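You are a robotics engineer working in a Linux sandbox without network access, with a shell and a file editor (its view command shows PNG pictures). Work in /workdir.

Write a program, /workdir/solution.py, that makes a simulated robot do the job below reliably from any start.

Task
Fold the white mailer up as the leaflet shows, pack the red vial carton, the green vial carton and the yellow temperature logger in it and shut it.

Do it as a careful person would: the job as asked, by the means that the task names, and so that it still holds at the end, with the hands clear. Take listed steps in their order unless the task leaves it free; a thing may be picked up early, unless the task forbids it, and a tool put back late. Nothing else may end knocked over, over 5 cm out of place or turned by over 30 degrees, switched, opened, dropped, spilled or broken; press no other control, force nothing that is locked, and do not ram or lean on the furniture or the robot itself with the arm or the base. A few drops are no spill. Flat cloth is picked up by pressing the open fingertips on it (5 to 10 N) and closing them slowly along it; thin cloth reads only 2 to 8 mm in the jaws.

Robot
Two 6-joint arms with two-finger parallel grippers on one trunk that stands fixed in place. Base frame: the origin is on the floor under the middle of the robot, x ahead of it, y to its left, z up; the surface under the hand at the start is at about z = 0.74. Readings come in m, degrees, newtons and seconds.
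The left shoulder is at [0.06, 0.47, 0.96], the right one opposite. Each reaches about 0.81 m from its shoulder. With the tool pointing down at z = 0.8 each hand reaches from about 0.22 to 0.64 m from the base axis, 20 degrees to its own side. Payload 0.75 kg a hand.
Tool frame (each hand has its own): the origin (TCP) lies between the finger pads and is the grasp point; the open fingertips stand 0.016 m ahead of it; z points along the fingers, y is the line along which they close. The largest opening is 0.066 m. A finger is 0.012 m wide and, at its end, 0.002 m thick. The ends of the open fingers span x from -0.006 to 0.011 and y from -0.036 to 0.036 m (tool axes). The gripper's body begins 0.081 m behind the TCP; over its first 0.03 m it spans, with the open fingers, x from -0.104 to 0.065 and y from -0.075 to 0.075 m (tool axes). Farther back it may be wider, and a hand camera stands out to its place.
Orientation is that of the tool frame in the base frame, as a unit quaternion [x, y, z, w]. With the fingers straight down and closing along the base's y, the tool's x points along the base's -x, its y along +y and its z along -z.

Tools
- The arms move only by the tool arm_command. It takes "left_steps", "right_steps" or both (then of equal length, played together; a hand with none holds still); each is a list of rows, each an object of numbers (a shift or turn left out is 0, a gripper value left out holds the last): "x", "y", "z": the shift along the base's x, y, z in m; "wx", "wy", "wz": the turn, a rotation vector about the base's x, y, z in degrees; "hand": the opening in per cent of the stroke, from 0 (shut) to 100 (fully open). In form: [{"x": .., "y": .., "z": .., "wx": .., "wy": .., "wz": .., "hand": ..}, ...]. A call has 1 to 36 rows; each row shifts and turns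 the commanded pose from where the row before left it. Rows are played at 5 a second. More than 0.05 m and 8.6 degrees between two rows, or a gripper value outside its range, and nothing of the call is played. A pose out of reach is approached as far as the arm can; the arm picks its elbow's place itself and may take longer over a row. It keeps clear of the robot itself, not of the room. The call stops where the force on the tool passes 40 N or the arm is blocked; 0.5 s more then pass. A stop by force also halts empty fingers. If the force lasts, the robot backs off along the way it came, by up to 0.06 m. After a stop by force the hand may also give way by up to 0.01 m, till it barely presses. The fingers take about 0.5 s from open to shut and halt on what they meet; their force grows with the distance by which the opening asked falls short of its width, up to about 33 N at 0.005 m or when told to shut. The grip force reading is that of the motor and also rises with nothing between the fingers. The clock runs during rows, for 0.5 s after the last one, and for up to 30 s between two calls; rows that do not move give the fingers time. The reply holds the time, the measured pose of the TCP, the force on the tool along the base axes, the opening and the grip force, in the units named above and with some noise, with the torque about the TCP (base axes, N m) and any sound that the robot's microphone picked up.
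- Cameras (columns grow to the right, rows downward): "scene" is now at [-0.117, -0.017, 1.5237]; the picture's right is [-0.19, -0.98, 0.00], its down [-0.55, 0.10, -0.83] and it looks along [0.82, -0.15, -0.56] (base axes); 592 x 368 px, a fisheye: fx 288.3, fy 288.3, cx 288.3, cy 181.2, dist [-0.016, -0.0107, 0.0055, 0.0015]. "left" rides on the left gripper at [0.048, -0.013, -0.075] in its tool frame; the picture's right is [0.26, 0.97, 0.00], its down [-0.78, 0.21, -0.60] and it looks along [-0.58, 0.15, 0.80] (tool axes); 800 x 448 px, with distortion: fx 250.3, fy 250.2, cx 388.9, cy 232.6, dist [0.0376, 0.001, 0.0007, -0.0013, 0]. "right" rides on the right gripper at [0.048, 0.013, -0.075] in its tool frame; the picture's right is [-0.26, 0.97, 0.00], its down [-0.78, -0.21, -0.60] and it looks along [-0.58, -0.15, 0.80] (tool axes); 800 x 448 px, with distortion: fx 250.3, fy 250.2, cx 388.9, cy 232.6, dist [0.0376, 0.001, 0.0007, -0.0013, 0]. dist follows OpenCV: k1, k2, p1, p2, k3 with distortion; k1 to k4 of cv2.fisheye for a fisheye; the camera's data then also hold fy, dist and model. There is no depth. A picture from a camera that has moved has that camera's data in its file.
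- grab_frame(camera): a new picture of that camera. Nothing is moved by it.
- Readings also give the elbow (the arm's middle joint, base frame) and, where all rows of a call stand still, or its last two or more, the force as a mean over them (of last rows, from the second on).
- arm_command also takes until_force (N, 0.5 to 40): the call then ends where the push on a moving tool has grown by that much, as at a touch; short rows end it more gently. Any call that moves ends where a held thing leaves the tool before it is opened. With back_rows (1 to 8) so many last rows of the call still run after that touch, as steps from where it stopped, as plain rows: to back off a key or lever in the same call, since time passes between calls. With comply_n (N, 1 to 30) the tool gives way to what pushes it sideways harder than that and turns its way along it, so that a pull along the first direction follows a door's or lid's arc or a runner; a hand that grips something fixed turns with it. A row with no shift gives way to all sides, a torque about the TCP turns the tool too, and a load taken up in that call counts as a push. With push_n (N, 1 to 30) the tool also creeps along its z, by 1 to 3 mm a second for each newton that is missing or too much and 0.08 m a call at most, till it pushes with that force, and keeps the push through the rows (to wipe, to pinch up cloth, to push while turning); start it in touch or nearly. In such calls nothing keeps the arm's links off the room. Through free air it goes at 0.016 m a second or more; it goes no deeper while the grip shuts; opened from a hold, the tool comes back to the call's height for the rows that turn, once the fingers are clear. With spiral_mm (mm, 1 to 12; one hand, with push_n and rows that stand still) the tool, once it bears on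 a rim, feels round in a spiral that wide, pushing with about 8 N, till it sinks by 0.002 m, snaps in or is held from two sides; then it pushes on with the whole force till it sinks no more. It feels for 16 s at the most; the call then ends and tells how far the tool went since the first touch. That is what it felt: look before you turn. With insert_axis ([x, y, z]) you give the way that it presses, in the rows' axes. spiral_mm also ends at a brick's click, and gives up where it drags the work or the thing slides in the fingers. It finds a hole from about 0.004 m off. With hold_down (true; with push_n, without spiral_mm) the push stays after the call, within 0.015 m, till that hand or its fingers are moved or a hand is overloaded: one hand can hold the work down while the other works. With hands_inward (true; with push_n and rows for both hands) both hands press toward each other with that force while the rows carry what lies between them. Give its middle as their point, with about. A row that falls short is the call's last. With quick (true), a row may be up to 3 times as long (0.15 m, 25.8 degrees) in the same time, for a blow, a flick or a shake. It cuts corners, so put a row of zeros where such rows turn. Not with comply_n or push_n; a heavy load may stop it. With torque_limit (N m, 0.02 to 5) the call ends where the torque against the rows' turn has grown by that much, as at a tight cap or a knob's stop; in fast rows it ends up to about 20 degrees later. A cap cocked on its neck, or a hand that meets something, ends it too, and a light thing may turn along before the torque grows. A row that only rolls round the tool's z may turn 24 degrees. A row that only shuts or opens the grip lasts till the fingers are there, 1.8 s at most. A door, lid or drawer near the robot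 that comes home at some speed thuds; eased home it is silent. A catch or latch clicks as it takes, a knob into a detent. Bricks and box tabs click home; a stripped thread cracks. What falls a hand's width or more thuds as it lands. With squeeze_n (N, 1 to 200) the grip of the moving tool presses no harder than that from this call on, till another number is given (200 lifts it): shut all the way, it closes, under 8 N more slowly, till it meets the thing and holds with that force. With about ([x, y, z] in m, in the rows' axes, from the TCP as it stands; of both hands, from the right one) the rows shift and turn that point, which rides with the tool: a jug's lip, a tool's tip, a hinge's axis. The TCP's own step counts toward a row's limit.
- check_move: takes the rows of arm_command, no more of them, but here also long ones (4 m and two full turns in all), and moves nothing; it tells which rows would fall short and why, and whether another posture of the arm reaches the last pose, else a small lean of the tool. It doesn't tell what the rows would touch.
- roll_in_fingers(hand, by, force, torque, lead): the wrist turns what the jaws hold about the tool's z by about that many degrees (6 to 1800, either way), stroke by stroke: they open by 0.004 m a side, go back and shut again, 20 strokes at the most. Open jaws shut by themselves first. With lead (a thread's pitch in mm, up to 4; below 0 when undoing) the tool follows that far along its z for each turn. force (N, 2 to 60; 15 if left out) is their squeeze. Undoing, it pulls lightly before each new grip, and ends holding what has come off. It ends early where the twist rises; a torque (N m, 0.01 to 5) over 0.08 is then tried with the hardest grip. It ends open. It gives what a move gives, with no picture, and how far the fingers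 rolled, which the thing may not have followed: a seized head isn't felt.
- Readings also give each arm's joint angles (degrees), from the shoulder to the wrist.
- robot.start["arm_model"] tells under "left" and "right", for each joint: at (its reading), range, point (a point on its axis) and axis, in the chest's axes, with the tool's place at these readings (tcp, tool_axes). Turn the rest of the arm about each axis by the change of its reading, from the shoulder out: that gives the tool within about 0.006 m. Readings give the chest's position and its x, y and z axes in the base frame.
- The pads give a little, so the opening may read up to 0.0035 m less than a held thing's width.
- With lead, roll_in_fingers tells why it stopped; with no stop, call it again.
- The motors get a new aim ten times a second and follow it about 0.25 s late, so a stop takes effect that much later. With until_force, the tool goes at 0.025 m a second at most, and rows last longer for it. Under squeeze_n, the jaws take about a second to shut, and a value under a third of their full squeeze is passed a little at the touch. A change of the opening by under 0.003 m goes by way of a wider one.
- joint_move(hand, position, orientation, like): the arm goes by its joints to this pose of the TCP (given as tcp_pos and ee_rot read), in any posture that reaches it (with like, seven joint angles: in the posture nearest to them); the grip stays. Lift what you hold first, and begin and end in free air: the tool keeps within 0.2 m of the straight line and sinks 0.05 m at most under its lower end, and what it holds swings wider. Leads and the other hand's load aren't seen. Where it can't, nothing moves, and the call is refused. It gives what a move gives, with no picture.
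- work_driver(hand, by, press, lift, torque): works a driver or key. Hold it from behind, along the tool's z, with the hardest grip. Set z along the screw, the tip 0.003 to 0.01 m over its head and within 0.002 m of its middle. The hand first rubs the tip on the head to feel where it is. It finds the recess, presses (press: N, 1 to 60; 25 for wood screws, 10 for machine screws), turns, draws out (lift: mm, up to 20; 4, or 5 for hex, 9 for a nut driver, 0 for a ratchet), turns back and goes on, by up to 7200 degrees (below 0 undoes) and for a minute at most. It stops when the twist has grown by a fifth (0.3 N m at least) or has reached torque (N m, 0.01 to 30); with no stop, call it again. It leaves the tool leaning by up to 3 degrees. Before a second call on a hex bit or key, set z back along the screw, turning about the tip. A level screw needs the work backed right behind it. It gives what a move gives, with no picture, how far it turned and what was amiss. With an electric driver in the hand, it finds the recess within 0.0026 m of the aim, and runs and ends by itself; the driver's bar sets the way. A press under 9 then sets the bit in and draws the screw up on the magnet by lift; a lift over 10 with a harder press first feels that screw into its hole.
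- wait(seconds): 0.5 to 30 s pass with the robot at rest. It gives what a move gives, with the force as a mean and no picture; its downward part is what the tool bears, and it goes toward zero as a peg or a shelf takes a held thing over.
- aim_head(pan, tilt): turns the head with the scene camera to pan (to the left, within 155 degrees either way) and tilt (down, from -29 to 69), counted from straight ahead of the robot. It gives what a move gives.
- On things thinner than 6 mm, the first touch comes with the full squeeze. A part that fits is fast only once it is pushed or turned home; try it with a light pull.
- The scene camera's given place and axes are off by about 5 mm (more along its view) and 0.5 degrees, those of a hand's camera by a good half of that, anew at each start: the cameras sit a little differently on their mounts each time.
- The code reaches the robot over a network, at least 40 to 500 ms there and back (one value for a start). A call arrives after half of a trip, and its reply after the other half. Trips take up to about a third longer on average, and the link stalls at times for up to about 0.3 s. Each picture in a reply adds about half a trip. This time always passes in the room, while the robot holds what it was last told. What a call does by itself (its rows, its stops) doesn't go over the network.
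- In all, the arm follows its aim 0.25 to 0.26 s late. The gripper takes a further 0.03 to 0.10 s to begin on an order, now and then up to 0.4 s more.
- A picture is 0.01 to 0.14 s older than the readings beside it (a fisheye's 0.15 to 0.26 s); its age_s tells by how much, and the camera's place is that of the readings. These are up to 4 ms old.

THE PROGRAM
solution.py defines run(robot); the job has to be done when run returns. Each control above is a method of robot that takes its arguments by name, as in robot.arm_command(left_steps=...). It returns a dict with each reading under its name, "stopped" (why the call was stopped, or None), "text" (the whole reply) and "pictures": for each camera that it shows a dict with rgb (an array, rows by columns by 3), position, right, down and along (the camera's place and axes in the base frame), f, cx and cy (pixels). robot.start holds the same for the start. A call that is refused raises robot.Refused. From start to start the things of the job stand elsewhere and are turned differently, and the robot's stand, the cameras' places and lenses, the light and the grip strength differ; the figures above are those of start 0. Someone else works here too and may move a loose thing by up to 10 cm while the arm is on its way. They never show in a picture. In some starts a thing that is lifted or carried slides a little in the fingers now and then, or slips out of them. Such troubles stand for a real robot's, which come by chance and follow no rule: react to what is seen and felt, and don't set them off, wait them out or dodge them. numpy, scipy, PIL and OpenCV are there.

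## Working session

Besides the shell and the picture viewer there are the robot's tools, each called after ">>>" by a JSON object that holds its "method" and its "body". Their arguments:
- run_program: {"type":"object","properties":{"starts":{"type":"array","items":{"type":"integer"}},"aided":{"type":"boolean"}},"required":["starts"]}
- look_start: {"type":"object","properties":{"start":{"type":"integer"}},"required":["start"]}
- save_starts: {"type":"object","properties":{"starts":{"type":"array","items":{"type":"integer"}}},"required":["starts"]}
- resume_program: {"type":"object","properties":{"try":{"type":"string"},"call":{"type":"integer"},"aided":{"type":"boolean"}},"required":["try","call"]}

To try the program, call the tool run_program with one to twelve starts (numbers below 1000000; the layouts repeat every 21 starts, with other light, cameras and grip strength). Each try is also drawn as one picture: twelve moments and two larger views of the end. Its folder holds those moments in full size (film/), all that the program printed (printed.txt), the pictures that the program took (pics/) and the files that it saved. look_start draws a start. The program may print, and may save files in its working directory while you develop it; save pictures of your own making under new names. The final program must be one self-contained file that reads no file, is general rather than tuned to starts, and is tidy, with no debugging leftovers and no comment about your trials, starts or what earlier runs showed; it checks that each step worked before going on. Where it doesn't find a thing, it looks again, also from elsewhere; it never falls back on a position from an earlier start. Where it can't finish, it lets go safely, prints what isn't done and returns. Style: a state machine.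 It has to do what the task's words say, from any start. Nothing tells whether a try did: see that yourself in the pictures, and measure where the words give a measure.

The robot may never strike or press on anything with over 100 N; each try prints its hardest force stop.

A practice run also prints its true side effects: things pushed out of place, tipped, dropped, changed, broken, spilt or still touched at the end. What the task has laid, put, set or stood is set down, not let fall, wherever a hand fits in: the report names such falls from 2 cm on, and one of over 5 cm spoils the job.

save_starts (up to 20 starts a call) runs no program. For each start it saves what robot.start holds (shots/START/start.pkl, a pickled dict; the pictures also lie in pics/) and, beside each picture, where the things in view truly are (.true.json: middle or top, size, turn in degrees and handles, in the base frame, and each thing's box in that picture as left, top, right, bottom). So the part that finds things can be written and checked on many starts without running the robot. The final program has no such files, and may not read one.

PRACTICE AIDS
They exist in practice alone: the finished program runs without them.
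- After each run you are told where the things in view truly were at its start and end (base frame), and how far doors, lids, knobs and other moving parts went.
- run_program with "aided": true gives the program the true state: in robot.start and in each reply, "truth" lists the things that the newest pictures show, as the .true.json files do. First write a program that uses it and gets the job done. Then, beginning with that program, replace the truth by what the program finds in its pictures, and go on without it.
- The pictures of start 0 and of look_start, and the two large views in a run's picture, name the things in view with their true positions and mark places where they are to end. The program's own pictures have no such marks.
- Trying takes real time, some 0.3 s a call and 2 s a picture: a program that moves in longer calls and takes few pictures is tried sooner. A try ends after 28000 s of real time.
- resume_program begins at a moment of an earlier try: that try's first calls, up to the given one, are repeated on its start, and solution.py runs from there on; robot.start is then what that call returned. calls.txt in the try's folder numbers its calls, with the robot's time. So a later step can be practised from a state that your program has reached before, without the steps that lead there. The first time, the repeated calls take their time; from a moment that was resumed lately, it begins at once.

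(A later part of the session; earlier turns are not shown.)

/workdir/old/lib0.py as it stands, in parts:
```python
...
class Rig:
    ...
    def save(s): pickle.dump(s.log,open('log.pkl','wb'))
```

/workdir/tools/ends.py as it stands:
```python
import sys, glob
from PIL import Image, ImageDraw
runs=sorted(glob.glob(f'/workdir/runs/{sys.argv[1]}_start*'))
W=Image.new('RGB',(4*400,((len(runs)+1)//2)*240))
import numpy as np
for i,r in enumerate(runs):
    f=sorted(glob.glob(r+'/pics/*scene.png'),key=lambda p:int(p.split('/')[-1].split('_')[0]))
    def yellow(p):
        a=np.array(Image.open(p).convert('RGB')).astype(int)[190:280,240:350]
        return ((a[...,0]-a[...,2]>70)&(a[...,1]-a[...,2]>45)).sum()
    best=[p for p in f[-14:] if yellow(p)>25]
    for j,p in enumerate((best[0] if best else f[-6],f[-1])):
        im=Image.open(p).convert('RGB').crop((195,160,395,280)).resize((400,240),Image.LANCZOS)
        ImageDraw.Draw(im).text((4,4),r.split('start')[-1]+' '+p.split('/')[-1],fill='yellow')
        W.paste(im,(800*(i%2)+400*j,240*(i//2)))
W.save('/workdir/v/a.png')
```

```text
truly, at the end (base frame, m): white mailer left wall top middle [0.37, 0.079, 0.804], turned to 93.6 degrees (shut 90.0, open 0.0); white mailer left outer wall middle [0.37, 0.082, 0.773], turned to 89.6 degrees (shut 90.0, open 0.0); white mailer right wall top middle [0.365, -0.101, 0.805], turned to 81.6 degrees (shut 90.0, open 0.0); white mailer left lid wing middle [0.372, 0.071, 0.779], turned to 90.3 degrees (shut 90.0, open 0.0); white mailer left inner wall middle [0.37, 0.075, 0.773], turned to 85.8 degrees (shut 90.0, open 0.0); white mailer right outer wall middle [0.365, -0.105, 0.773], turned to 89.6 degrees (shut 90.0, open 0.0); white mailer right inner wall middle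 [0.365, -0.098, 0.775], turned to 97.7 degrees (shut 90.0, open 0.0); white mailer lid middle [0.369, -0.011, 0.802], turned to 92.5 degrees (shut 90.0, open 0.0); white mailer front wall middle [0.313, -0.01, 0.773], turned to 89.1 degrees (shut 90.0, open 0.0); white mailer back wall middle [0.422, -0.013, 0.773], turned to 90.0 degrees (shut 90.0, open 0.0)
truly, parts that move: white mailer left inner wall turns from 90 (shut) to 0 (open) degrees: 0 at the start, -0.1 to 110.5 on the way, 85.8 at the end; white mailer left wall top turns from 90 (shut) to 0 (open) degrees: 0 at the start, -0.1 to 98.5 on the way, 93.6 at the end; white mailer left outer wall turns from 90 (shut) to 0 (open) degrees: -0 at the start, -0.1 to 90.4 on the way, 89.6 at the end; white mailer left back ear turns from 90 (shut) to 0 (open) degrees: 0 at the start, -74.9 to 172 on the way, 89.5 at the end; white mailer left front ear turns from 90 (shut) to 0 (open) degrees: -0 at the start, -75.9 to 172 on the way, 89.5 at the end; white mailer left lid wing turns from 90 (shut) to 0 (open) degrees: 0 at the start, -13.7 to 172 on the way, 90.3 at the end; white mailer right front ear turns from 90 (shut) to 0 (open) degrees: -0 at the start, -75.9 to 172 on the way, 89.5 at the end; white mailer right outer wall turns from 90 (shut) to 0 (open) degrees: -0 at the start, -3.7 to 90.5 on the way, 89.6 at the end

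start 170: the program ran to its end; ended at 1387 s after 801 calls; force stops 0; side effects: none; picture: runs/133_start170/film.png
truly, at the start (base frame, m): white mailer middle [0.325, -0.025, 0.741], turned -123.0 degrees; red vial carton middle [0.332, 0.299, 0.756], turned -112.0 degrees; white mailer inside top [0.328, -0.027, 0.743], turned -123.0 degrees; green vial carton middle [0.528, 0.233, 0.756], turned -91.0 degrees; yellow temperature logger middle [0.394, -0.39, 0.749], turned -57.0 degrees; white mailer left inner wall middle [0.43, 0.138, 0.741], turned to 0.0 degrees (shut 90.0, open 0.0); white mailer left front ear middle [0.316, 0.116, 0.741], turned to -0.0 degrees (shut 90.0, open 0.0); white mailer left wall top middle [0.412, 0.109, 0.741], turned to 0.0 degrees (shut 90.0, open 0.0); white mailer left outer wall middle [0.393, 0.08, 0.741], turned to -0.0 degrees (shut 90.0, open 0.0); white mailer right back ear middle [0.334, -0.166, 0.741], turned to 0.0 degrees (shut 90.0, open 0.0); white mailer back wall middle [0.397, -0.072, 0.741], turned to -0.0 degrees (shut 90.0, open 0.0); white mailer right outer wall middle [0.257, -0.13, 0.741], turned to -0.0 degrees (shut 90.0, open 0.0); white mailer right wall top middle [0.238, -0.159, 0.741], turned to 0.0 degrees (shut 90.0, open 0.0); white mailer right lid wing middle [0.41, -0.206, 0.741], turned to 0.0 degrees (shut 90.0, open 0.0); white mailer lid middle [0.467, -0.117, 0.741], turned to -0.0 degrees (shut 90.0, open 0.0); white mailer right inner wall middle [0.219, -0.188, 0.741], turned to 0.0 degrees (shut 90.0, open 0.0)
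truly, at the end (base frame, m): white mailer middle [0.364, -0.003, 0.827], turned -85.0 degrees; red vial carton middle [0.267, 0.328, 0.756], turned -90.0 degrees; white mailer inside top [0.368, -0.001, 0.827], turned -85.0 degrees; green vial carton middle [0.524, 0.316, 0.756], turned -179.0 degrees; yellow temperature logger middle [0.512, -0.4, 0.749], turned -89.0 degrees; white mailer tuck flap middle [0.503, 0.153, 0.888], turned to -0.7 degrees (shut 90.0, open 0.0); white mailer lid middle [0.451, 0.097, 0.866], turned to -41.9 degrees (shut 90.0, open 0.0); white mailer right lid wing middle [0.455, 0.056, 0.963], turned to 0.8 degrees (shut 90.0, open 0.0); white mailer left lid wing middle [0.446, 0.139, 0.77], turned to 4.1 degrees (shut 90.0, open 0.0); white mailer left wall top middle [0.356, 0.09, 0.768], turned to 90.1 degrees (shut 90.0, open 0.0); white mailer back wall middle [0.418, 0.031, 0.839], turned to 86.5 degrees (shut 90.0, open 0.0); white mailer front wall middle [0.308, 0.02, 0.839], turned to 89.6 degrees (shut 90.0, open 0.0); white mailer right outer wall middle [0.365, -0.011, 0.925], turned to 89.6 degrees (shut 90.0, open 0.0); white mailer left inner wall middle [0.359, 0.06, 0.76], turned to 89.3 degrees (shut 90.0, open 0.0); white mailer left back ear middle [0.39, 0.064, 0.756], turned to 89.4 degrees (shut 90.0, open 0.0); white mailer left outer wall middle [0.358, 0.062, 0.753], turned to 89.5 degrees (shut 90.0, open 0.0)
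truly, parts that move: white mailer left inner wall turns from 90 (shut) to 0 (open) degrees: 0 at the start, -0.1 to 109.7 on the way, 89.3 at the end; white mailer left front ear turns from 90 (shut) to 0 (open) degrees: -0 at the start, -76.1 to 172 on the way, 89.5 at the end; white mailer left wall top turns from 90 (shut) to 0 (open) degrees: 0 at the start, -0.1 to 98 on the way, 90.1 at the end; white mailer left outer wall turns from 90 (shut) to 0 (open) degrees: -0 at the start, -0.1 to 90.3 on the way, 89.5 at the end; white mailer right back ear turns from 90 (shut) to 0 (open) degrees: 0 at the start, -72.8 to 172 on the way, 89.5 at the end; white mailer back wall turns from 90 (shut) to 0 (open) degrees: -0 at the start, -0.1 to 161.5 on the way, 86.5 at the end; white mailer right outer wall turns from 90 (shut) to 0 (open) degrees: -0 at the start, -3.3 to 90.3 on the way, 89.6 at the end; white mailer right wall top turns from 90 (shut) to 0 (open) degrees: 0 at the start, -0.1 to 98.1 on the way, 80.1 at the end
left side: the left outer panel stands at 82 degrees
left side: the left outer panel stands at 81 degrees
left side: the left outer panel stands at 81 degrees
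left side: the left outer panel stands at 81 degrees
set sides: the mailer is not where and how it should be
recover: the mailer is not where and how it should be
recover: the mailer is not where and how it should be
recover: the mailer is not where and how it should be
recover: the mailer is not where and how it should be
not done: set sides, right wing, left wing, red carton, green carton, logger, shut

start 171: the program ran to its end; ended at 1163 s after 889 calls; force stops 0; side effects: none; picture: runs/133_start171/film.png
truly, at the start (base frame, m): white mailer middle [0.262, 0.038, 0.741], turned -75.0 degrees; red vial carton middle [0.341, 0.275, 0.756], turned -66.0 degrees; white mailer inside top [0.266, 0.039, 0.743], turned -75.0 degrees; green vial carton middle [0.426, 0.287, 0.756], turned -53.0 degrees; yellow temperature logger middle [0.354, -0.345, 0.749], turned -96.0 degrees; white mailer right back ear middle [0.372, -0.051, 0.741], turned to 0.0 degrees (shut 90.0, open 0.0); white mailer right outer wall middle [0.293, -0.083, 0.741], turned to -0.0 degrees (shut 90.0, open 0.0); white mailer right wall top middle [0.302, -0.117, 0.741], turned to 0.0 degrees (shut 90.0, open 0.0); white mailer right inner wall middle [0.31, -0.15, 0.741], turned to 0.0 degrees (shut 90.0, open 0.0); white mailer right lid wing middle [0.452, -0.021, 0.741], turned to 0.0 degrees (shut 90.0, open 0.0); white mailer right front ear middle [0.209, -0.093, 0.741], turned to -0.0 degrees (shut 90.0, open 0.0); white mailer back wall middle [0.345, 0.059, 0.741], turned to -0.0 degrees (shut 90.0, open 0.0); white mailer lid middle [0.426, 0.08, 0.741], turned to -0.0 degrees (shut 90.0, open 0.0); white mailer left back ear middle [0.315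, 0.169, 0.741], turned to 0.0 degrees (shut 90.0, open 0.0); white mailer left lid wing middle [0.4, 0.182, 0.741], turned to 0.0 degrees (shut 90.0, open 0.0); white mailer left outer wall middle [0.231, 0.159, 0.741], turned to -0.0 degrees (shut 90.0, open 0.0)
truly, at the end (base frame, m): white mailer left wall top middle [0.361, 0.071, 0.805], turned to 90.2 degrees (shut 90.0, open 0.0); white mailer right wall top middle [0.364, -0.11, 0.805], turned to 89.2 degrees (shut 90.0, open 0.0); white mailer left outer wall middle [0.361, 0.074, 0.773], turned to 89.6 degrees (shut 90.0, open 0.0); white mailer left lid wing middle [0.364, 0.062, 0.779], turned to 89.8 degrees (shut 90.0, open 0.0); white mailer left inner wall middle [0.361, 0.067, 0.774], turned to 89.2 degrees (shut 90.0, open 0.0); white mailer right outer wall middle [0.364, -0.113, 0.773], turned to 89.6 degrees (shut 90.0, open 0.0); white mailer right inner wall middle [0.364, -0.106, 0.774], turned to 90.2 degrees (shut 90.0, open 0.0); white mailer right lid wing middle [0.367, -0.101, 0.779], turned to 90.5 degrees (shut 90.0, open 0.0); white mailer lid middle [0.365, -0.02, 0.802], turned to 93.3 degrees (shut 90.0, open 0.0); white mailer back wall middle [0.417, -0.019, 0.773], turned to 89.3 degrees (shut 90.0, open 0.0); white mailer front wall middle [0.308, -0.021, 0.773], turned to 89.2 degrees (shut 90.0, open 0.0)
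truly, parts that move: white mailer right back ear turns from 90 (shut) to 0 (open) degrees: 0 at the start, -74.7 to 172 on the way, 89.5 at the end; white mailer right outer wall turns from 90 (shut) to 0 (open) degrees: -0 at the start, -3.6 to 90.3 on the way, 89.6 at the end; white mailer right wall top turns from 90 (shut) to 0 (open) degrees: 0 at the start, 0 to 98.2 on the way, 89.2 at the end; white mailer right inner wall turns from 90 (shut) to 0 (open) degrees: 0 at the start, 0 to 109.5 on the way, 90.2 at the end; white mailer right lid wing turns from 90 (shut) to 0 (open) degrees: 0 at the start, -4.6 to 172 on the way, 90.5 at the end; white mailer right front ear turns from 90 (shut) to 0 (open) degrees: -0 at the start, -77.7 to 172 on the way, 89.5 at the end; white mailer back wall turns from 90 (shut) to 0 (open) degrees: -0 at the start, -0.1 to 162 on the way, 89.3 at the end; white mailer lid turns from 90 (shut) to 0 (open) degrees: -0 at the start, -95.6 to 93.3 on the way, 93.3 at the end

start 174: the program ran to its end; ended at 1173 s after 854 calls; force stops 0; side effects: none; picture: runs/133_start174/film.png
truly, at the start (base frame, m): white mailer middle [0.28, -0.041, 0.741], turned -117.0 degrees; red vial carton middle [0.276, 0.232, 0.756], turned -112.0 degrees; white mailer inside top [0.284, -0.043, 0.743], turned -117.0 degrees; green vial carton middle [0.493, 0.25, 0.756], turned -73.0 degrees; yellow temperature logger middle [0.226, -0.434, 0.749], turned -82.0 degrees; white mailer right lid wing middle [0.384, -0.211, 0.741], turned to 0.0 degrees (shut 90.0, open 0.0); white mailer lid middle [0.431, -0.117, 0.741], turned to -0.0 degrees (shut 90.0, open 0.0); white mailer right back ear middle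 [0.304, -0.18, 0.741], turned to 0.0 degrees (shut 90.0, open 0.0); white mailer back wall middle [0.357, -0.08, 0.741], turned to -0.0 degrees (shut 90.0, open 0.0); white mailer tuck flap middle [0.503, -0.153, 0.741], turned to -0.0 degrees (shut 90.0, open 0.0); white mailer right outer wall middle [0.224, -0.153, 0.741], turned to -0.0 degrees (shut 90.0, open 0.0); white mailer left lid wing middle [0.479, -0.023, 0.741], turned to 0.0 degrees (shut 90.0, open 0.0); white mailer left wall top middle [0.352, 0.102, 0.741], turned to 0.0 degrees (shut 90.0, open 0.0); white mailer left inner wall middle [0.367, 0.132, 0.741], turned to 0.0 degrees (shut 90.0, open 0.0); white mailer left outer wall middle [0.336, 0.071, 0.741], turned to -0.0 degrees (shut 90.0, open 0.0); white mailer right inner wall middle [0.193, -0.214, 0.741], turned to 0.0 degrees (shut 90.0, open 0.0)
truly, at the end (base frame, m): white mailer left wall top middle [0.361, 0.08, 0.804], turned to 93.2 degrees (shut 90.0, open 0.0); white mailer right wall top middle [0.36, -0.1, 0.805], turned to 79.9 degrees (shut 90.0, open 0.0); white mailer left outer wall middle [0.361, 0.083, 0.773], turned to 89.6 degrees (shut 90.0, open 0.0); white mailer left lid wing middle [0.364, 0.072, 0.779], turned to 89.9 degrees (shut 90.0, open 0.0); white mailer left inner wall middle [0.361, 0.076, 0.773], turned to 86.1 degrees (shut 90.0, open 0.0); white mailer right outer wall middle [0.36, -0.104, 0.773], turned to 89.6 degrees (shut 90.0, open 0.0); white mailer right inner wall middle [0.36, -0.097, 0.775], turned to 99.3 degrees (shut 90.0, open 0.0); white mailer lid middle [0.363, -0.01, 0.802], turned to 93.8 degrees (shut 90.0, open 0.0); white mailer back wall middle [0.415, -0.011, 0.773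], turned to 88.7 degrees (shut 90.0, open 0.0); white mailer front wall middle [0.307, -0.01, 0.773], turned to 91.1 degrees (shut 90.0, open 0.0)
truly, parts that move: white mailer right lid wing turns from 90 (shut) to 0 (open) degrees: 0 at the start, -0.9 to 172 on the way, 91.9 at the end; white mailer lid turns from 90 (shut) to 0 (open) degrees: -0 at the start, -93.1 to 93.8 on the way, 93.8 at the end; white mailer right back ear turns from 90 (shut) to 0 (open) degrees: 0 at the start, -74 to 172 on the way, 89.5 at the end; white mailer back wall turns from 90 (shut) to 0 (open) degrees: -0 at the start, -0 to 161.7 on the way, 88.7 at the end; white mailer tuck flap turns from 90 (shut) to 0 (open) degrees: -0 at the start, -1.3 to 124.2 on the way, 87.4 at the end; white mailer right outer wall turns from 90 (shut) to 0 (open) degrees: -0 at the start, -3 to 90.3 on the way, 89.6 at the end; white mailer left lid wing turns from 90 (shut) to 0 (open) degrees: 0 at the start, -12.8 to 172 on the way, 89.9 at the end; white mailer left wall top turns from 90 (shut) to 0 (open) degrees: 0 at the start, -0.1 to 98 on the way, 93.2 at the end
```

```bash
cd /workdir; python3 tools/ends.py 133; ls runs/133_start163 runs/133_start163/pics | head -60; grep -n "not seen clearly" -B28 -A12 solution.py
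```

```text
runs/133_start163:
calls.txt
film
film.png
pics
printed.txt
solution.py

runs/133_start163/pics:
000_left.json
000_left.png
000_right.json
000_right.png
000_scene.json
000_scene.png
005_scene.json
005_scene.png
007_left.json
007_left.png
010_left.json
010_left.png
012_left.json
012_left.png
016_right.json
016_right.png
018_right.json
018_right.png
021_right.json
021_right.png
028_scene.json
028_scene.png
029_left.json
029_left.png
030_right.json
030_right.png
047_scene.json
047_scene.png
048_left.json
048_left.png
049_right.json
049_right.png
051_right.json
051_right.png
053_right.json
053_right.png
054_scene.json
054_scene.png
056_right.json
056_right.png
058_right.json
058_right.png
081_scene.json
081_scene.png
082_left.json
082_left.png
083_right.json
083_right.png
088_left.json
088_left.png
089_scene.json
1825-            return min(options)[2]
1826-    return None
1827-
1828-
1829-def descend(rig, hand, goal, up):
1830-    """Lowers a hand to a pose, the last bit in steps. Where it touches, it backs off and tells how far short it is."""
1831-    rig.move({hand: frame(0.022 * up) @ goal}, speed=0.07, settle=2)
1832-    for height in (0.01, 0.005, 0):
1833-        rig.move({hand: frame(height * up) @ goal}, speed=0.04)
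1834-        short = (hand.tip - goal)[:3, 3] @ up
1835-        if short > height + 0.0025 and hand.force[2] > 12:
1836-            rig.move({hand: frame((short + 0.002) * up) @ goal})
1837-            return short
1838-    return 0
1839-
1840-
1841-def approach(rig, hand, item, plan, opening):
1842-    """Goes to the start of a route, planned anew till the thing is seen at rest from there. Returns it, or None."""
1843-    sure = False
1844-    for _ in range(5):
1845-        route = plan()
1846-        if route is None:
1847-            return None
1848-        distance, angle = gap(hand.tip, route[0])
1849-        if sure and distance < 0.03 and angle < 30 and hand.trace(route, hand.q) is not None:
1850-            return route
1851-        rig.travel(hand, route, opening)
1852-        sure = sight_item(rig, item, hand)
1853:    raise Trouble(f'the {item.name} is not seen clearly')
1854-
1855-
1856-def check_load(rig):
1857-    """Checks that the jaws are as far apart as the carried thing is wide, seen along them."""
1858-    hand, item, grasp, _ = rig.load
1859-    if not item.size[1] - 0.005 < hand.width < np.abs(grasp[:3, 1] @ item.pose[:3, :3]) @ item.size + 0.004:
1860-        raise Trouble(f'the {item.name} is not held properly')
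1861-
1862-
1863-def set_free(rig):
1864-    """Opens the jaws just enough to leave the thing that they hold, and lifts them off it."""
1865-    hand, rig.load = rig.load[0], None
```

View /workdir/runs/133_start163/film.png

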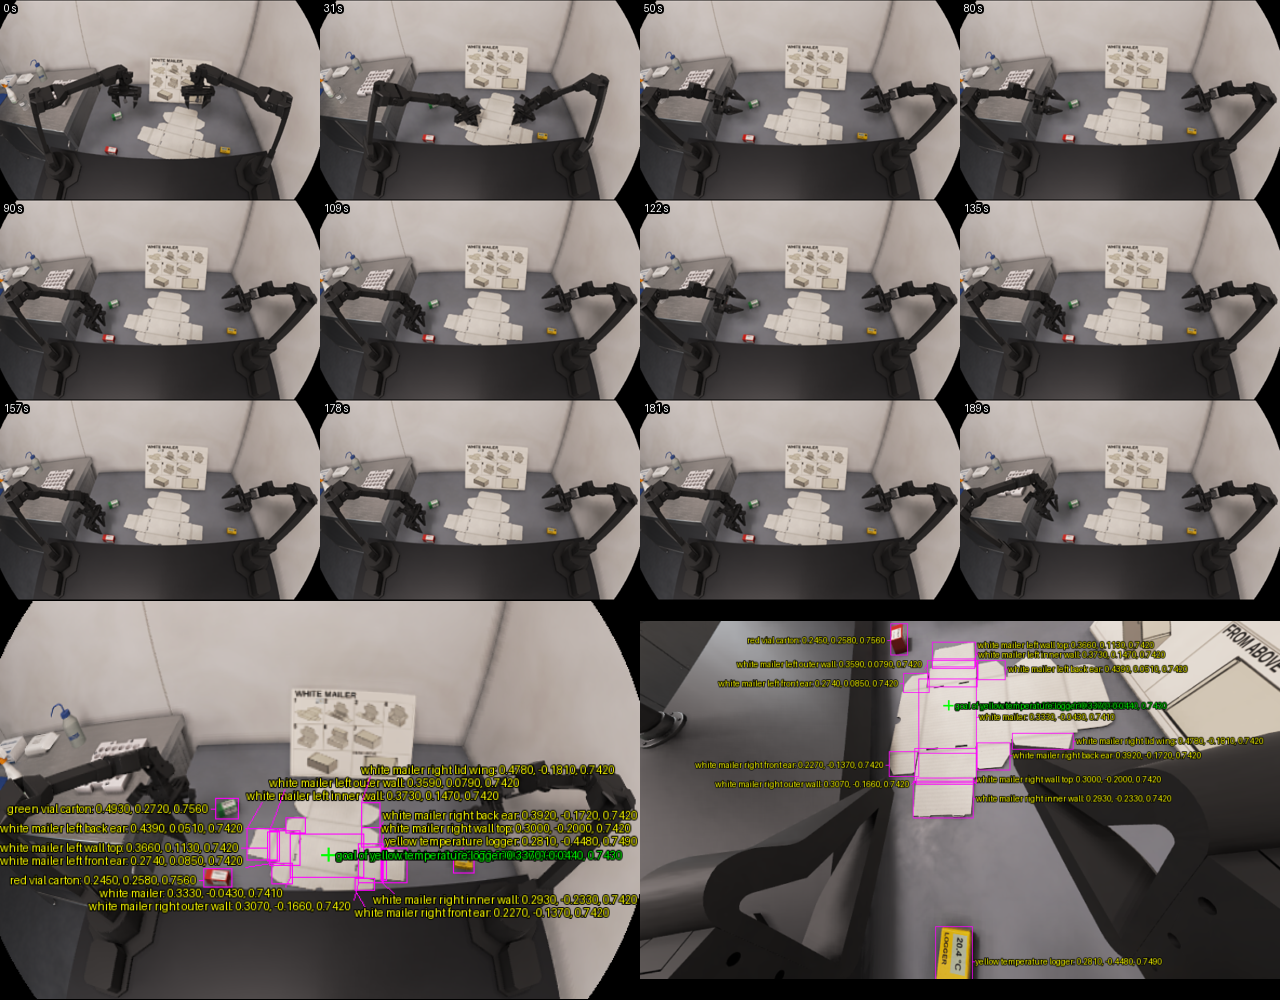

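View /workdir/runs/133_start167/film.png

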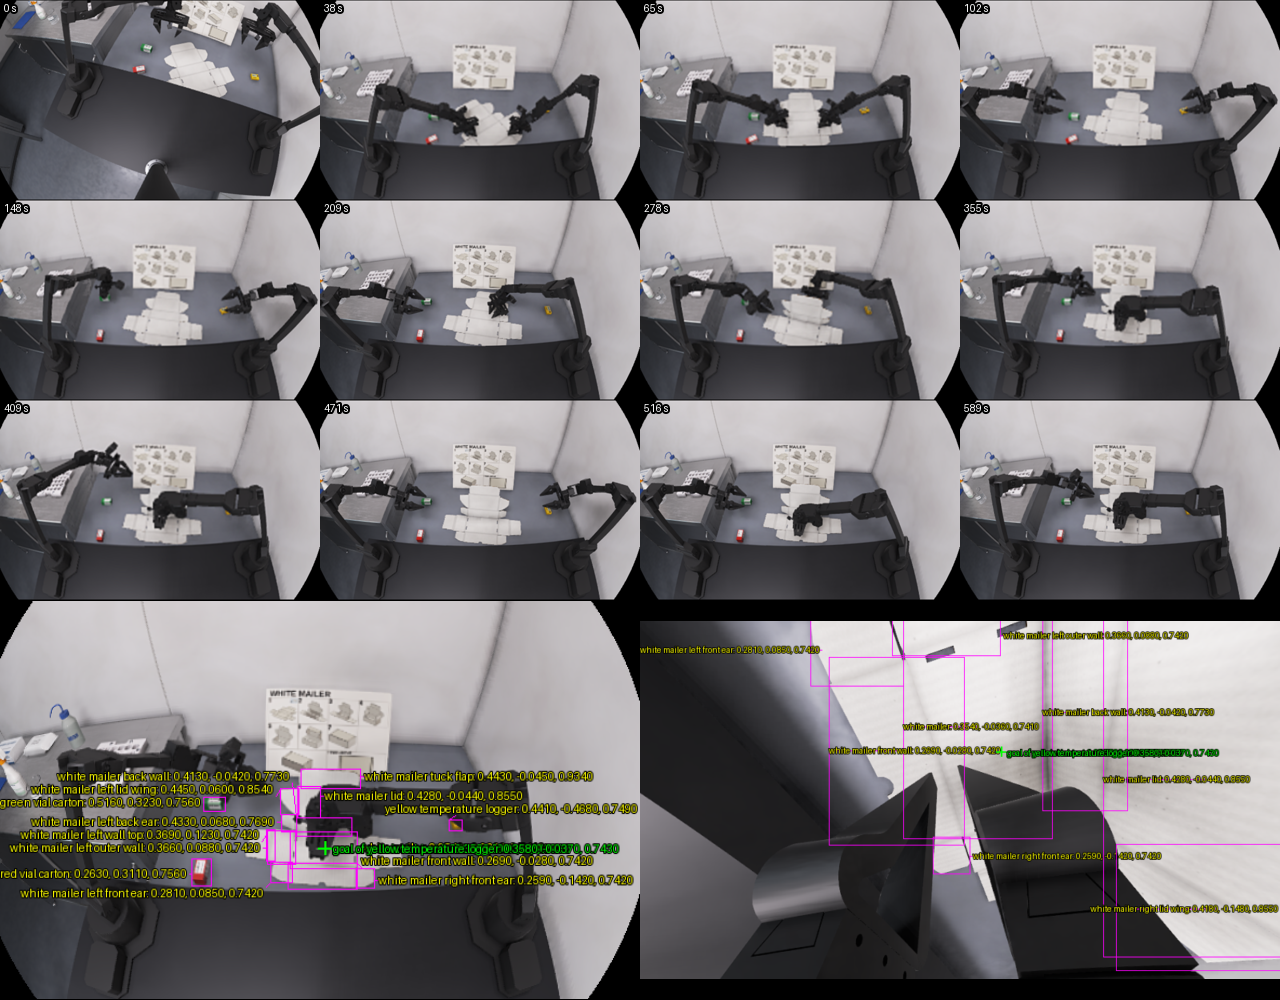

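View /workdir/runs/133_start170/film.png

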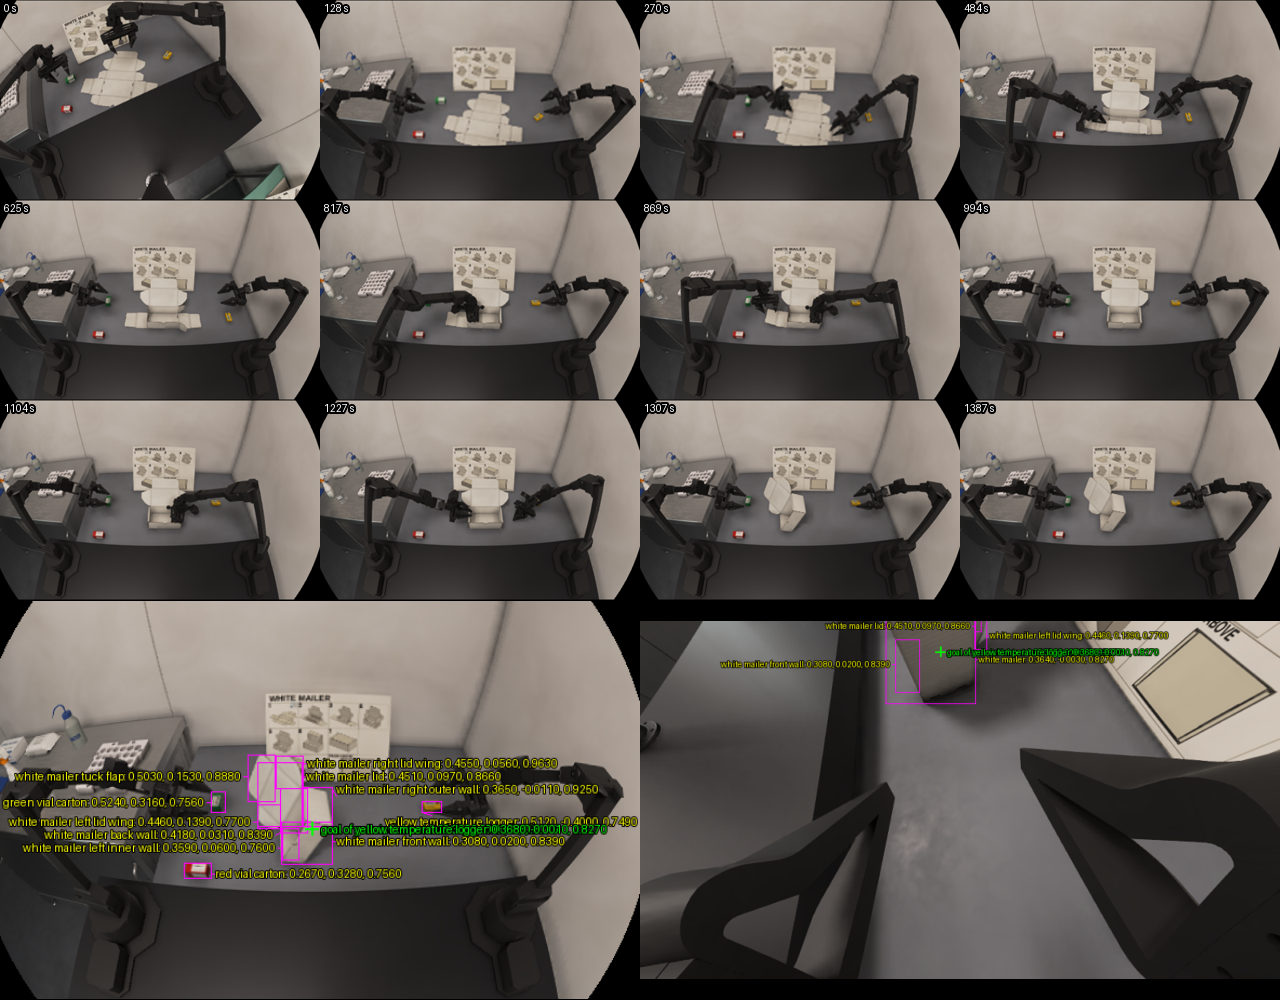

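```bash
cd /workdir; grep -n "def sight_item" -A48 solution.py; grep -n "did not get hold of the wing" -B45 -A32 solution.py; cat runs/133_start163/calls.txt | sed -n 80,125p | cut -c1-110
```

```text
1231:def sight_item(rig, item, hand):
1232-    """Takes a thing's pose from the hand that is over it, or roughly from the head. Tells whether it is sure."""
1233-    fits = []
1234-    for camera in (hand, None):
1235-        view = rig.look(camera)
1236-        patch = coloured(view, item)
1237-        if patch:
1238-            fits.append(fit_item(item, view, patch, TABLE + CARD * in_mailer(rig, patch[1])))
1239-            if camera and fits[0][1] > 0.75:
1240-                break
1241-    if not fits:
1242-        item.pose = None
1243-        raise Trouble(f'the {item.name} is gone')
1244-    place = max(fits, key=lambda fit: fit[1])[0]
1245-    at_rest = gap(place, item.pose)[0] < 0.008
1246-    item.pose = place if place[:3, 0] @ item.pose[:3, 0] > 0 else place @ turn(UP, 180)
1247-    return camera is hand and at_rest
1248-
1249-
1250-def in_mailer(rig, point):
1251-    return bool((np.abs(apply(inv(rig.box), point)[:2]) < (0.06, 0.093)).all())
1252-
1253-
1254-def place_across(rig, item, view):
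1255-    """How far to the left of the mailer's middle a thing lies in it (mm), seen from the head; or None."""
1256-    patch = coloured(view, item, label=False)
1257-    if patch:
1258-        points = apply(inv(rig.box), view.on_plane(patch[0], TABLE + CARD + item.size[2]))
1259-        low, high = np.percentile(points[:, 1], (3, 97))
1260-        if in_mailer(rig, patch[1]) and high - low < item.size[1] + 0.012:
1261-            return 500 * (low + high)
1262-    return None
1263-
1264-
1265-# ---------------------------------------------------------------- holding and sliding the mailer
1266-# Lengths that pass through mm(), and those in the tables of keys, are millimetres in the mailer's frame.
1267-
1268-def lower(rig, hand, p, along, closing, width, z):
1269-    """Brings both fingertips down over a point of the card, to a height. Returns their pose for any height."""
1270-    at = lambda z: rig.box @ pose(mm(*p, z), along, closing, UP)
1271-    rig.travel(hand, [at(40) @ shift(0, 0, -0.05), at(40), at(5)], width)
1272-    rig.move({hand: [at(40), at(z)]}, speed=0.08, settle=1)
1273-    return at
1274-
1275-
1276-def touch_down(rig, tips):
1277-    """Lowers fingertips (hand -> pose) till they touch, and trims the hands so that they just do at these poses."""
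1278-    going = list(tips)
1279-    for depth in (-0.0035, 0, 0.003, 0.006):
80 86.4 s grab_frame
81 87.4 s joint_move
82 87.4 s grab_frame
83 87.6 s grab_frame
84 88.6 s joint_move
85 88.7 s grab_frame
86 88.9 s grab_frame
87 89.8 s joint_move
88 89.9 s grab_frame
89 90.1 s grab_frame
90 91.0 s joint_move
91 91.7 s joint_move
92 92.9 s arm_command
93 94.9 s arm_command
94 95.9 s arm_command
95 97.8 s joint_move
96 97.8 s grab_frame
97 98.0 s grab_frame
98 98.1 s grab_frame
99 105.5 s arm_command
100 107.0 s joint_move
101 108.2 s joint_move
102 109.2 s joint_move
103 109.2 s grab_frame
104 109.5 s grab_frame
105 110.5 s joint_move
106 110.5 s grab_frame
107 110.7 s grab_frame
108 111.7 s joint_move
109 111.8 s grab_frame
110 112.0 s grab_frame
111 113.0 s joint_move
112 113.0 s grab_frame
113 113.2 s grab_frame
114 114.2 s joint_move
115 114.3 s grab_frame
116 114.5 s grab_frame
117 115.3 s joint_move
118 116.1 s joint_move
119 117.3 s arm_command
120 119.3 s arm_command
121 120.2 s arm_command
122 122.1 s joint_move
123 122.2 s grab_frame
124 122.3 s grab_frame
125 122.5 s grab_frame
```

```bash
cd /workdir; python3 - <<'E'
from PIL import Image, ImageDraw
import glob
fs=sorted(glob.glob('runs/133_start163/pics/*_left.png'))
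print([f[-12:-9] for f in fs])
fs=[f for f in fs if 88<=int(f[-12:-9])][:4]
im=Image.new('RGB',(1600,896))
for i,f in enumerate(fs):
    a=Image.open(f).convert('RGB'); ImageDraw.Draw(a).text((5,5),f[-12:],fill='yellow'); im.paste(a,(800*(i%2),448*(i//2)))
im.resize((1200,672)).save('v/b.png')
E
```

```text
['000', '007', '010', '012', '029', '048', '082', '088', '091', '094', '097', '100', '110', '117', '120', '123', '126', '129', '139', '145', '148', '151', '154', '157', '166', '172', '175', '178', '181', '184', '193', '199', '202', '205', '208', '211']
```

View /workdir/v/b.png

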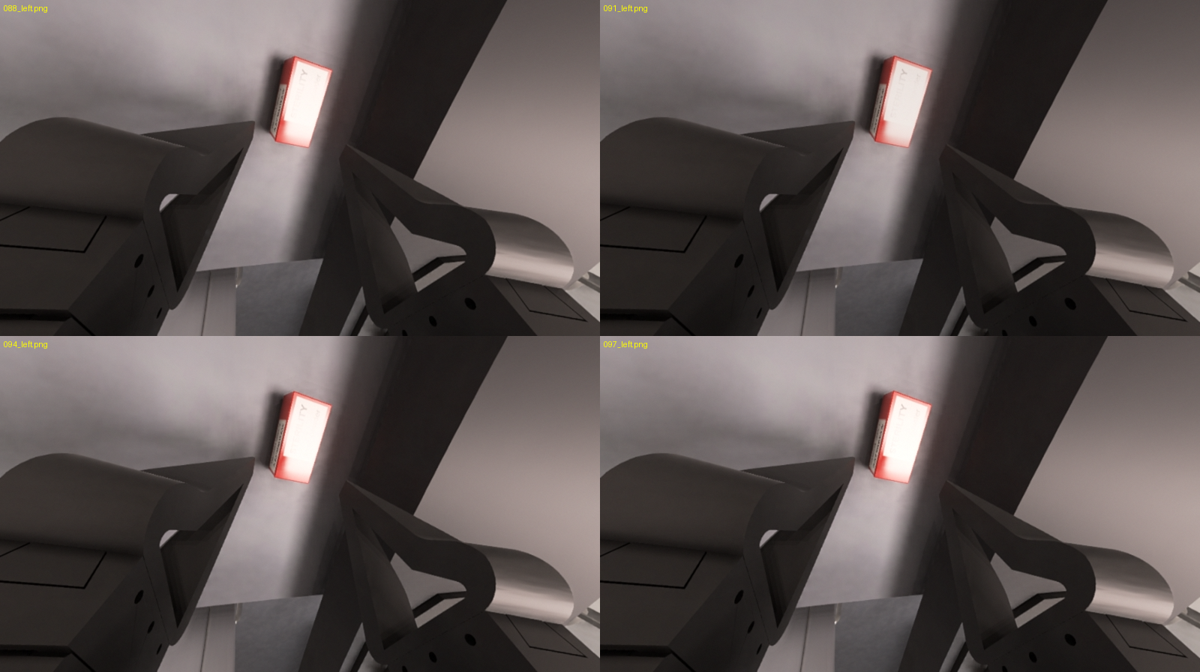

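```bash
cd /workdir; grep -n "^def coloured" -B32 -A75 solution.py; grep -n "^class Item" -A26 solution.py; grep -n "^class View" -A50 solution.py
```

```text
1132-        box, angles = refine(sights, box, angles, loose, free_creases(rig))
1133-        share = agreement(sights, box, angles)
1134-        for sight in sights:
1135-            sight.view.pose = sight.told
1136-        if share > (0.55 if wide else 0.7):
1137-            rig.box, rig.angles = box, angles
1138-            return
1139-        loose = [*loose, *free_creases(rig)]
1140-    raise Trouble('the mailer is not where and how it should be')
1141-
1142-
1143-def free_creases(rig):
1144-    """The creases that no locked side wall holds."""
1145-    held = [f'{side} {name}' for side in rig.locked for name in ('front ear', 'back ear', 'top', 'inner')]
1146-    return [name for name in CREASES if name not in held + ['front', 'back'] * bool(held)]
1147-
1148-
1149-# ---------------------------------------------------------------- finding the other things
1150-
1151-def find_board(view, box):
1152-    """How far ahead the leaflet's board stands on the table; the flat blank lies at box."""
1153-    x, y = np.arange(0.4, 0.95, 0.003), np.arange(-0.3, 0.21, 0.02)
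1154-    points = np.stack(np.meshgrid(x, y, TABLE), -1)[:, :, 0]
1155-    light = view.sample(view.light, view.project(points))
1156-    blank = cKDTree(apply(box, np.vstack(list(GRIDS.values())))).query(points)[0] < 0.02
1157-    white = light > np.median(light[(points[..., 0] < 0.58) & ~blank]) + 0.3
1158-    feet = [x[i] for row, covered in zip(white, blank) for i in np.flatnonzero(row[1:] & ~row[:-1])
1159-            if not covered[i] and not covered[i:].any() and row[i + 1:i + 8].mean() > 0.6 and row[i:i + 60].mean() > 0.5
1160-            and not row[max(0, i - 12):i].any() and x[i] < 0.75]
1161-    return np.percentile(feet, 20) if len(feet) > 3 else 0.6
1162-
1163-
1164:def coloured(view, item, label=True):
1165-    """The pixels of a thing (the thickest patch of its colour on the table, and its label) and their place; or None."""
1166-    coarse = view.rgb[::4, ::4]
1167-    rgb = view.rgb / np.median(coarse / (coarse.mean(2, keepdims=True) + 1), (0, 1))
1168-    hue, saturation, value = cv2.split(cv2.cvtColor(np.float32(rgb), cv2.COLOR_RGB2HSV))
1169-    vivid = (saturation > item.vivid) & (saturation * value > 18)
1170-    mask = vivid & (np.abs((hue - item.hue + 180) % 360 - 180) < item.spread)
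1171-    px = np.argwhere(mask)[:, ::-1]
1172-    if len(px) < 12:
1173-        return None
1174-    places = view.on_plane(px, TABLE + 0.02)
1175-    pixel = np.linalg.norm(places - view.pose[:3, 3], axis=1) / view.focal[0]
1176-    depth = (cv2.distanceTransform(np.uint8(mask), cv2.DIST_L2, 3)[mask] - 0.6) * pixel
1177-    depth *= ((places[:, :2] > (0.08, -0.65)) & (places[:, :2] < (0.75, 0.52))).all(1)
1178-    k = np.argmax(depth)
1179-    if depth[k] < 0.003:
1180-        return None
1181-    near = np.zeros_like(mask)
1182-    near[mask] = np.linalg.norm(places - places[k], axis=1) < 0.085
1183-    reach = int(0.07 / pixel[k])
1184-    around = view.light[max(0, px[k, 1] - reach):px[k, 1] + reach, max(0, px[k, 0] - reach):px[k, 0] + reach]
1185-    for pixels in (near | (view.light > np.percentile(around, 60) + 0.3) & label & view.fisheye, near):
1186-        labels = cv2.connectedComponents(cv2.dilate(np.uint8(pixels), np.ones((3, 3))))[1]
1187-        found = np.argwhere(pixels & (labels == labels[px[k, 1], px[k, 0]]))[:, ::-1].astype(float)
1188-        places = view.on_plane(found, TABLE + 0.02)
1189-        if np.linalg.norm(places - places.mean(0), axis=1).max() < 0.07:
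1190-            break
1191-    return found, places.mean(0)
1192-
1193-
1194-def behind_base(view, points):
1195-    """Which of these points on the table the robot's own base hides from a camera."""
1196-    eye = view.pose[:3, 3]
1197-    x_at = lambda z: eye[0] + (points[..., 0] - eye[0]) * max(0, eye[2] - z) / (eye[2] - points[..., 2])
1198-    return np.minimum(x_at(TABLE + 0.022), x_at(DECK[1, 2])) < DECK[1, 0]
1199-
1200-
1201-def fit_item(item, view, patch, z=TABLE):
1202-    """The pose at which a thing's outline fits its patch in a picture, and the share of the outline that does."""
1203-    angles = np.radians(np.arange(0, 360, 15))
1204-    ways = np.array([np.cos(angles), np.sin(angles)])
1205-    corners = lattice((-0.5, 0.5), (-0.5, 0.5), (0, 1)) * item.size
1206-    px, middle = patch
1207-    best, pixel = np.r_[middle[:2], 0], np.linalg.norm(middle - view.pose[:3, 3]) / view.focal[0]
1208-    for far, swing in ((0.036, 1.6), (0.008, 0.25), (0.002, 0.06)):
1209-        steps = np.linspace(-1, 1, 15)
1210-        guesses = best + lattice(far * steps, far * steps, swing * steps)
1211-        flat = guesses[:, :1] + 1j * guesses[:, 1:2] + np.exp(1j * guesses[:, 2:]) * (corners[:, :2] @ (1, 1j))
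1212-        points = np.stack([flat.real, flat.imag, 0 * flat.real + z + corners[:, 2]], -1)
1213-        beyond = (view.project(points) @ ways - (px @ ways).max(0) - 0.2) * pixel / (0.001 + pixel / 2 + far / 10)
1214-        hidden = behind_base(view, points)[..., None]
1215-        shown = np.where(hidden, np.minimum(beyond, beyond / 2), beyond).max(1)
1216-        cost = np.hypot(1, shown) * np.where(shown > 0, 1, 2) - (shown <= 0)      # a finger may hide a part
1217-        k = np.argmin(cost.sum(1))
1218-        best = guesses[k]
1219-    fits = (shown[k] > -2.5) & ((beyond[k] < 2.5) | hidden[k]).all(0)
1220-    return on_table(*best[:2], np.degrees(best[2]), z), fits.mean()
1221-
1222-
1223-def notice(rig, item, view):
1224-    """Whether a picture shows a thing; its pose is taken from there unless it lies about where it was."""
1225-    patch = coloured(view, item)
1226-    if patch and (item.pose is None or np.hypot(*(patch[1] - item.pose[:3, 3])[:2]) > 0.04):
1227-        item.pose = fit_item(item, view, patch)[0]
1228-    return bool(patch)
1229-
1230-
1231-def sight_item(rig, item, hand):
1232-    """Takes a thing's pose from the hand that is over it, or roughly from the head. Tells whether it is sure."""
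1233-    fits = []
1234-    for camera in (hand, None):
1235-        view = rig.look(camera)
1236-        patch = coloured(view, item)
1237-        if patch:
1238-            fits.append(fit_item(item, view, patch, TABLE + CARD * in_mailer(rig, patch[1])))
1239-            if camera and fits[0][1] > 0.75:
410:class Item:
411-    """A box-shaped thing; its frame lies on the table under its middle, with x along its length."""
412-
413-    def __init__(self, name, size, place, hue, spread, vivid):
414-        self.name, self.size = name, mm(*size)
415-        self.place = place      # where it is laid across the floor of the mailer, mm to the left of the middle
416-        self.hue, self.spread, self.vivid = hue, spread, vivid
417-        self.pose = None
418-        self.packed = False
419-
420-    def points(self, place=None):
421-        shares = lattice(np.linspace(-0.5, 0.5, 5), np.linspace(-0.5, 0.5, 3), np.linspace(0, 1, 3))
422-        return apply(self.pose if place is None else place, shares * self.size)
423-
424-
425-# ---------------------------------------------------------------- the arms
426-
427-TIP = shift(0.0034, 0, 0.016)        # the middle of the fingertips, in the tool frame
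428-STROKE = 0.066
429-PARKED = np.radians([15, 0, 95])      # the first three joints of an arm that is out of the way
430-# How far a joint's command has to lead it, going down and going up in angle.
431-LEAD = np.radians([[-0.2, -1.85, -0.65, -0.2, -0.35, -0.3], [0.2, 0.0, 0.05, 0.3, 0.3, 0.3]])
432-STIFFNESS = np.array([130.0, 170, 230, 15, 45, 12])      # of the joints, N m/rad
433-# Errors of one arm: joint offsets, the camera's turn on its mount, the shift of the hand, sag of two joints.
434-ERROR_SIGMA = np.r_[np.radians([1, 1.5, 1.5, 2, 2, 2]), np.radians([0.3] * 3), [0.0015] * 3, np.radians([1.5] * 2)]
435-
436-
136:class View:
137-    """One picture with its lens and the camera pose that the robot reported."""
138-
139-    def __init__(self, pic):
140-        self.rgb = np.asarray(pic['rgb'])
141-        self.height, self.width = self.rgb.shape[:2]
142-        axes = np.array([pic['right'], pic['down'], pic['along']], float).T
143-        self.reported = frame(pic['position'], Rotation.from_matrix(axes).as_matrix())
144-        self.pose = self.reported
145-        self.focal = np.array([pic['f'], pic.get('fy', pic['f'])], float)
146-        self.centre = np.array([pic['cx'], pic['cy']], float)
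147-        self.dist = np.r_[pic.get('dist', []), np.zeros(5)][:5]
148-        self.fisheye = pic.get('model') == 'fisheye'
149-        self.develop()
150-
151-    def develop(self):
152-        """Card is lighter than the table where it is lit, and warmer in colour where it is not."""
153-        rgb = gaussian_filter(self.rgb.astype(np.float32), (0.7, 0.7, 0))
154-        self.pale, self.bright = rgb.min(2), rgb.max(2)
155-        self.light = np.log(rgb.mean(2) + 8)
156-        self.card = self.light + 6 * np.log((rgb[..., 0] + rgb[..., 1] + 16) / (2 * rgb[..., 2] + 16))
157-
158-    def pixels(self, X):
159-        """Pixels of points given in the camera's frame."""
160-        z = np.maximum(X[..., 2], 1e-3)
161-        x, y, k = X[..., 0] / z, X[..., 1] / z, self.dist
162-        r2 = x * x + y * y
163-        if self.fisheye:
164-            r = np.sqrt(r2) + 1e-12
165-            t = np.arctan(r)
166-            s = t * (1 + k[0] * t ** 2 + k[1] * t ** 4 + k[2] * t ** 6 + k[3] * t ** 8) / r
167-            xd, yd = x * s, y * s
168-        else:
169-            r2 = np.minimum(r2, 20)
170-            s = 1 + k[0] * r2 + k[1] * r2 ** 2 + k[4] * r2 ** 3
171-            xd = x * s + 2 * k[2] * x * y + k[3] * (r2 + 2 * x * x)
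172-            yd = y * s + k[2] * (r2 + 2 * y * y) + 2 * k[3] * x * y
173-        return np.stack([xd, yd], -1) * self.focal + self.centre
174-
175-    def project(self, P):
176-        return self.pixels(apply(inv(self.pose), P))
177-
178-    def inside(self, px, margin=3):
179-        return ((px[..., 0] > margin) & (px[..., 0] < self.width - 1 - margin)
180-                & (px[..., 1] > margin) & (px[..., 1] < self.height - 1 - margin))
181-
182-    def rays(self, px):
183-        """Base-frame directions of pixels."""
184-        px = np.asarray(px, float).reshape(-1, 1, 2)
185-        K = np.array([[self.focal[0], 0, self.centre[0]], [0, self.focal[1], self.centre[1]], [0, 0, 1]])
186-        if self.fisheye:
```

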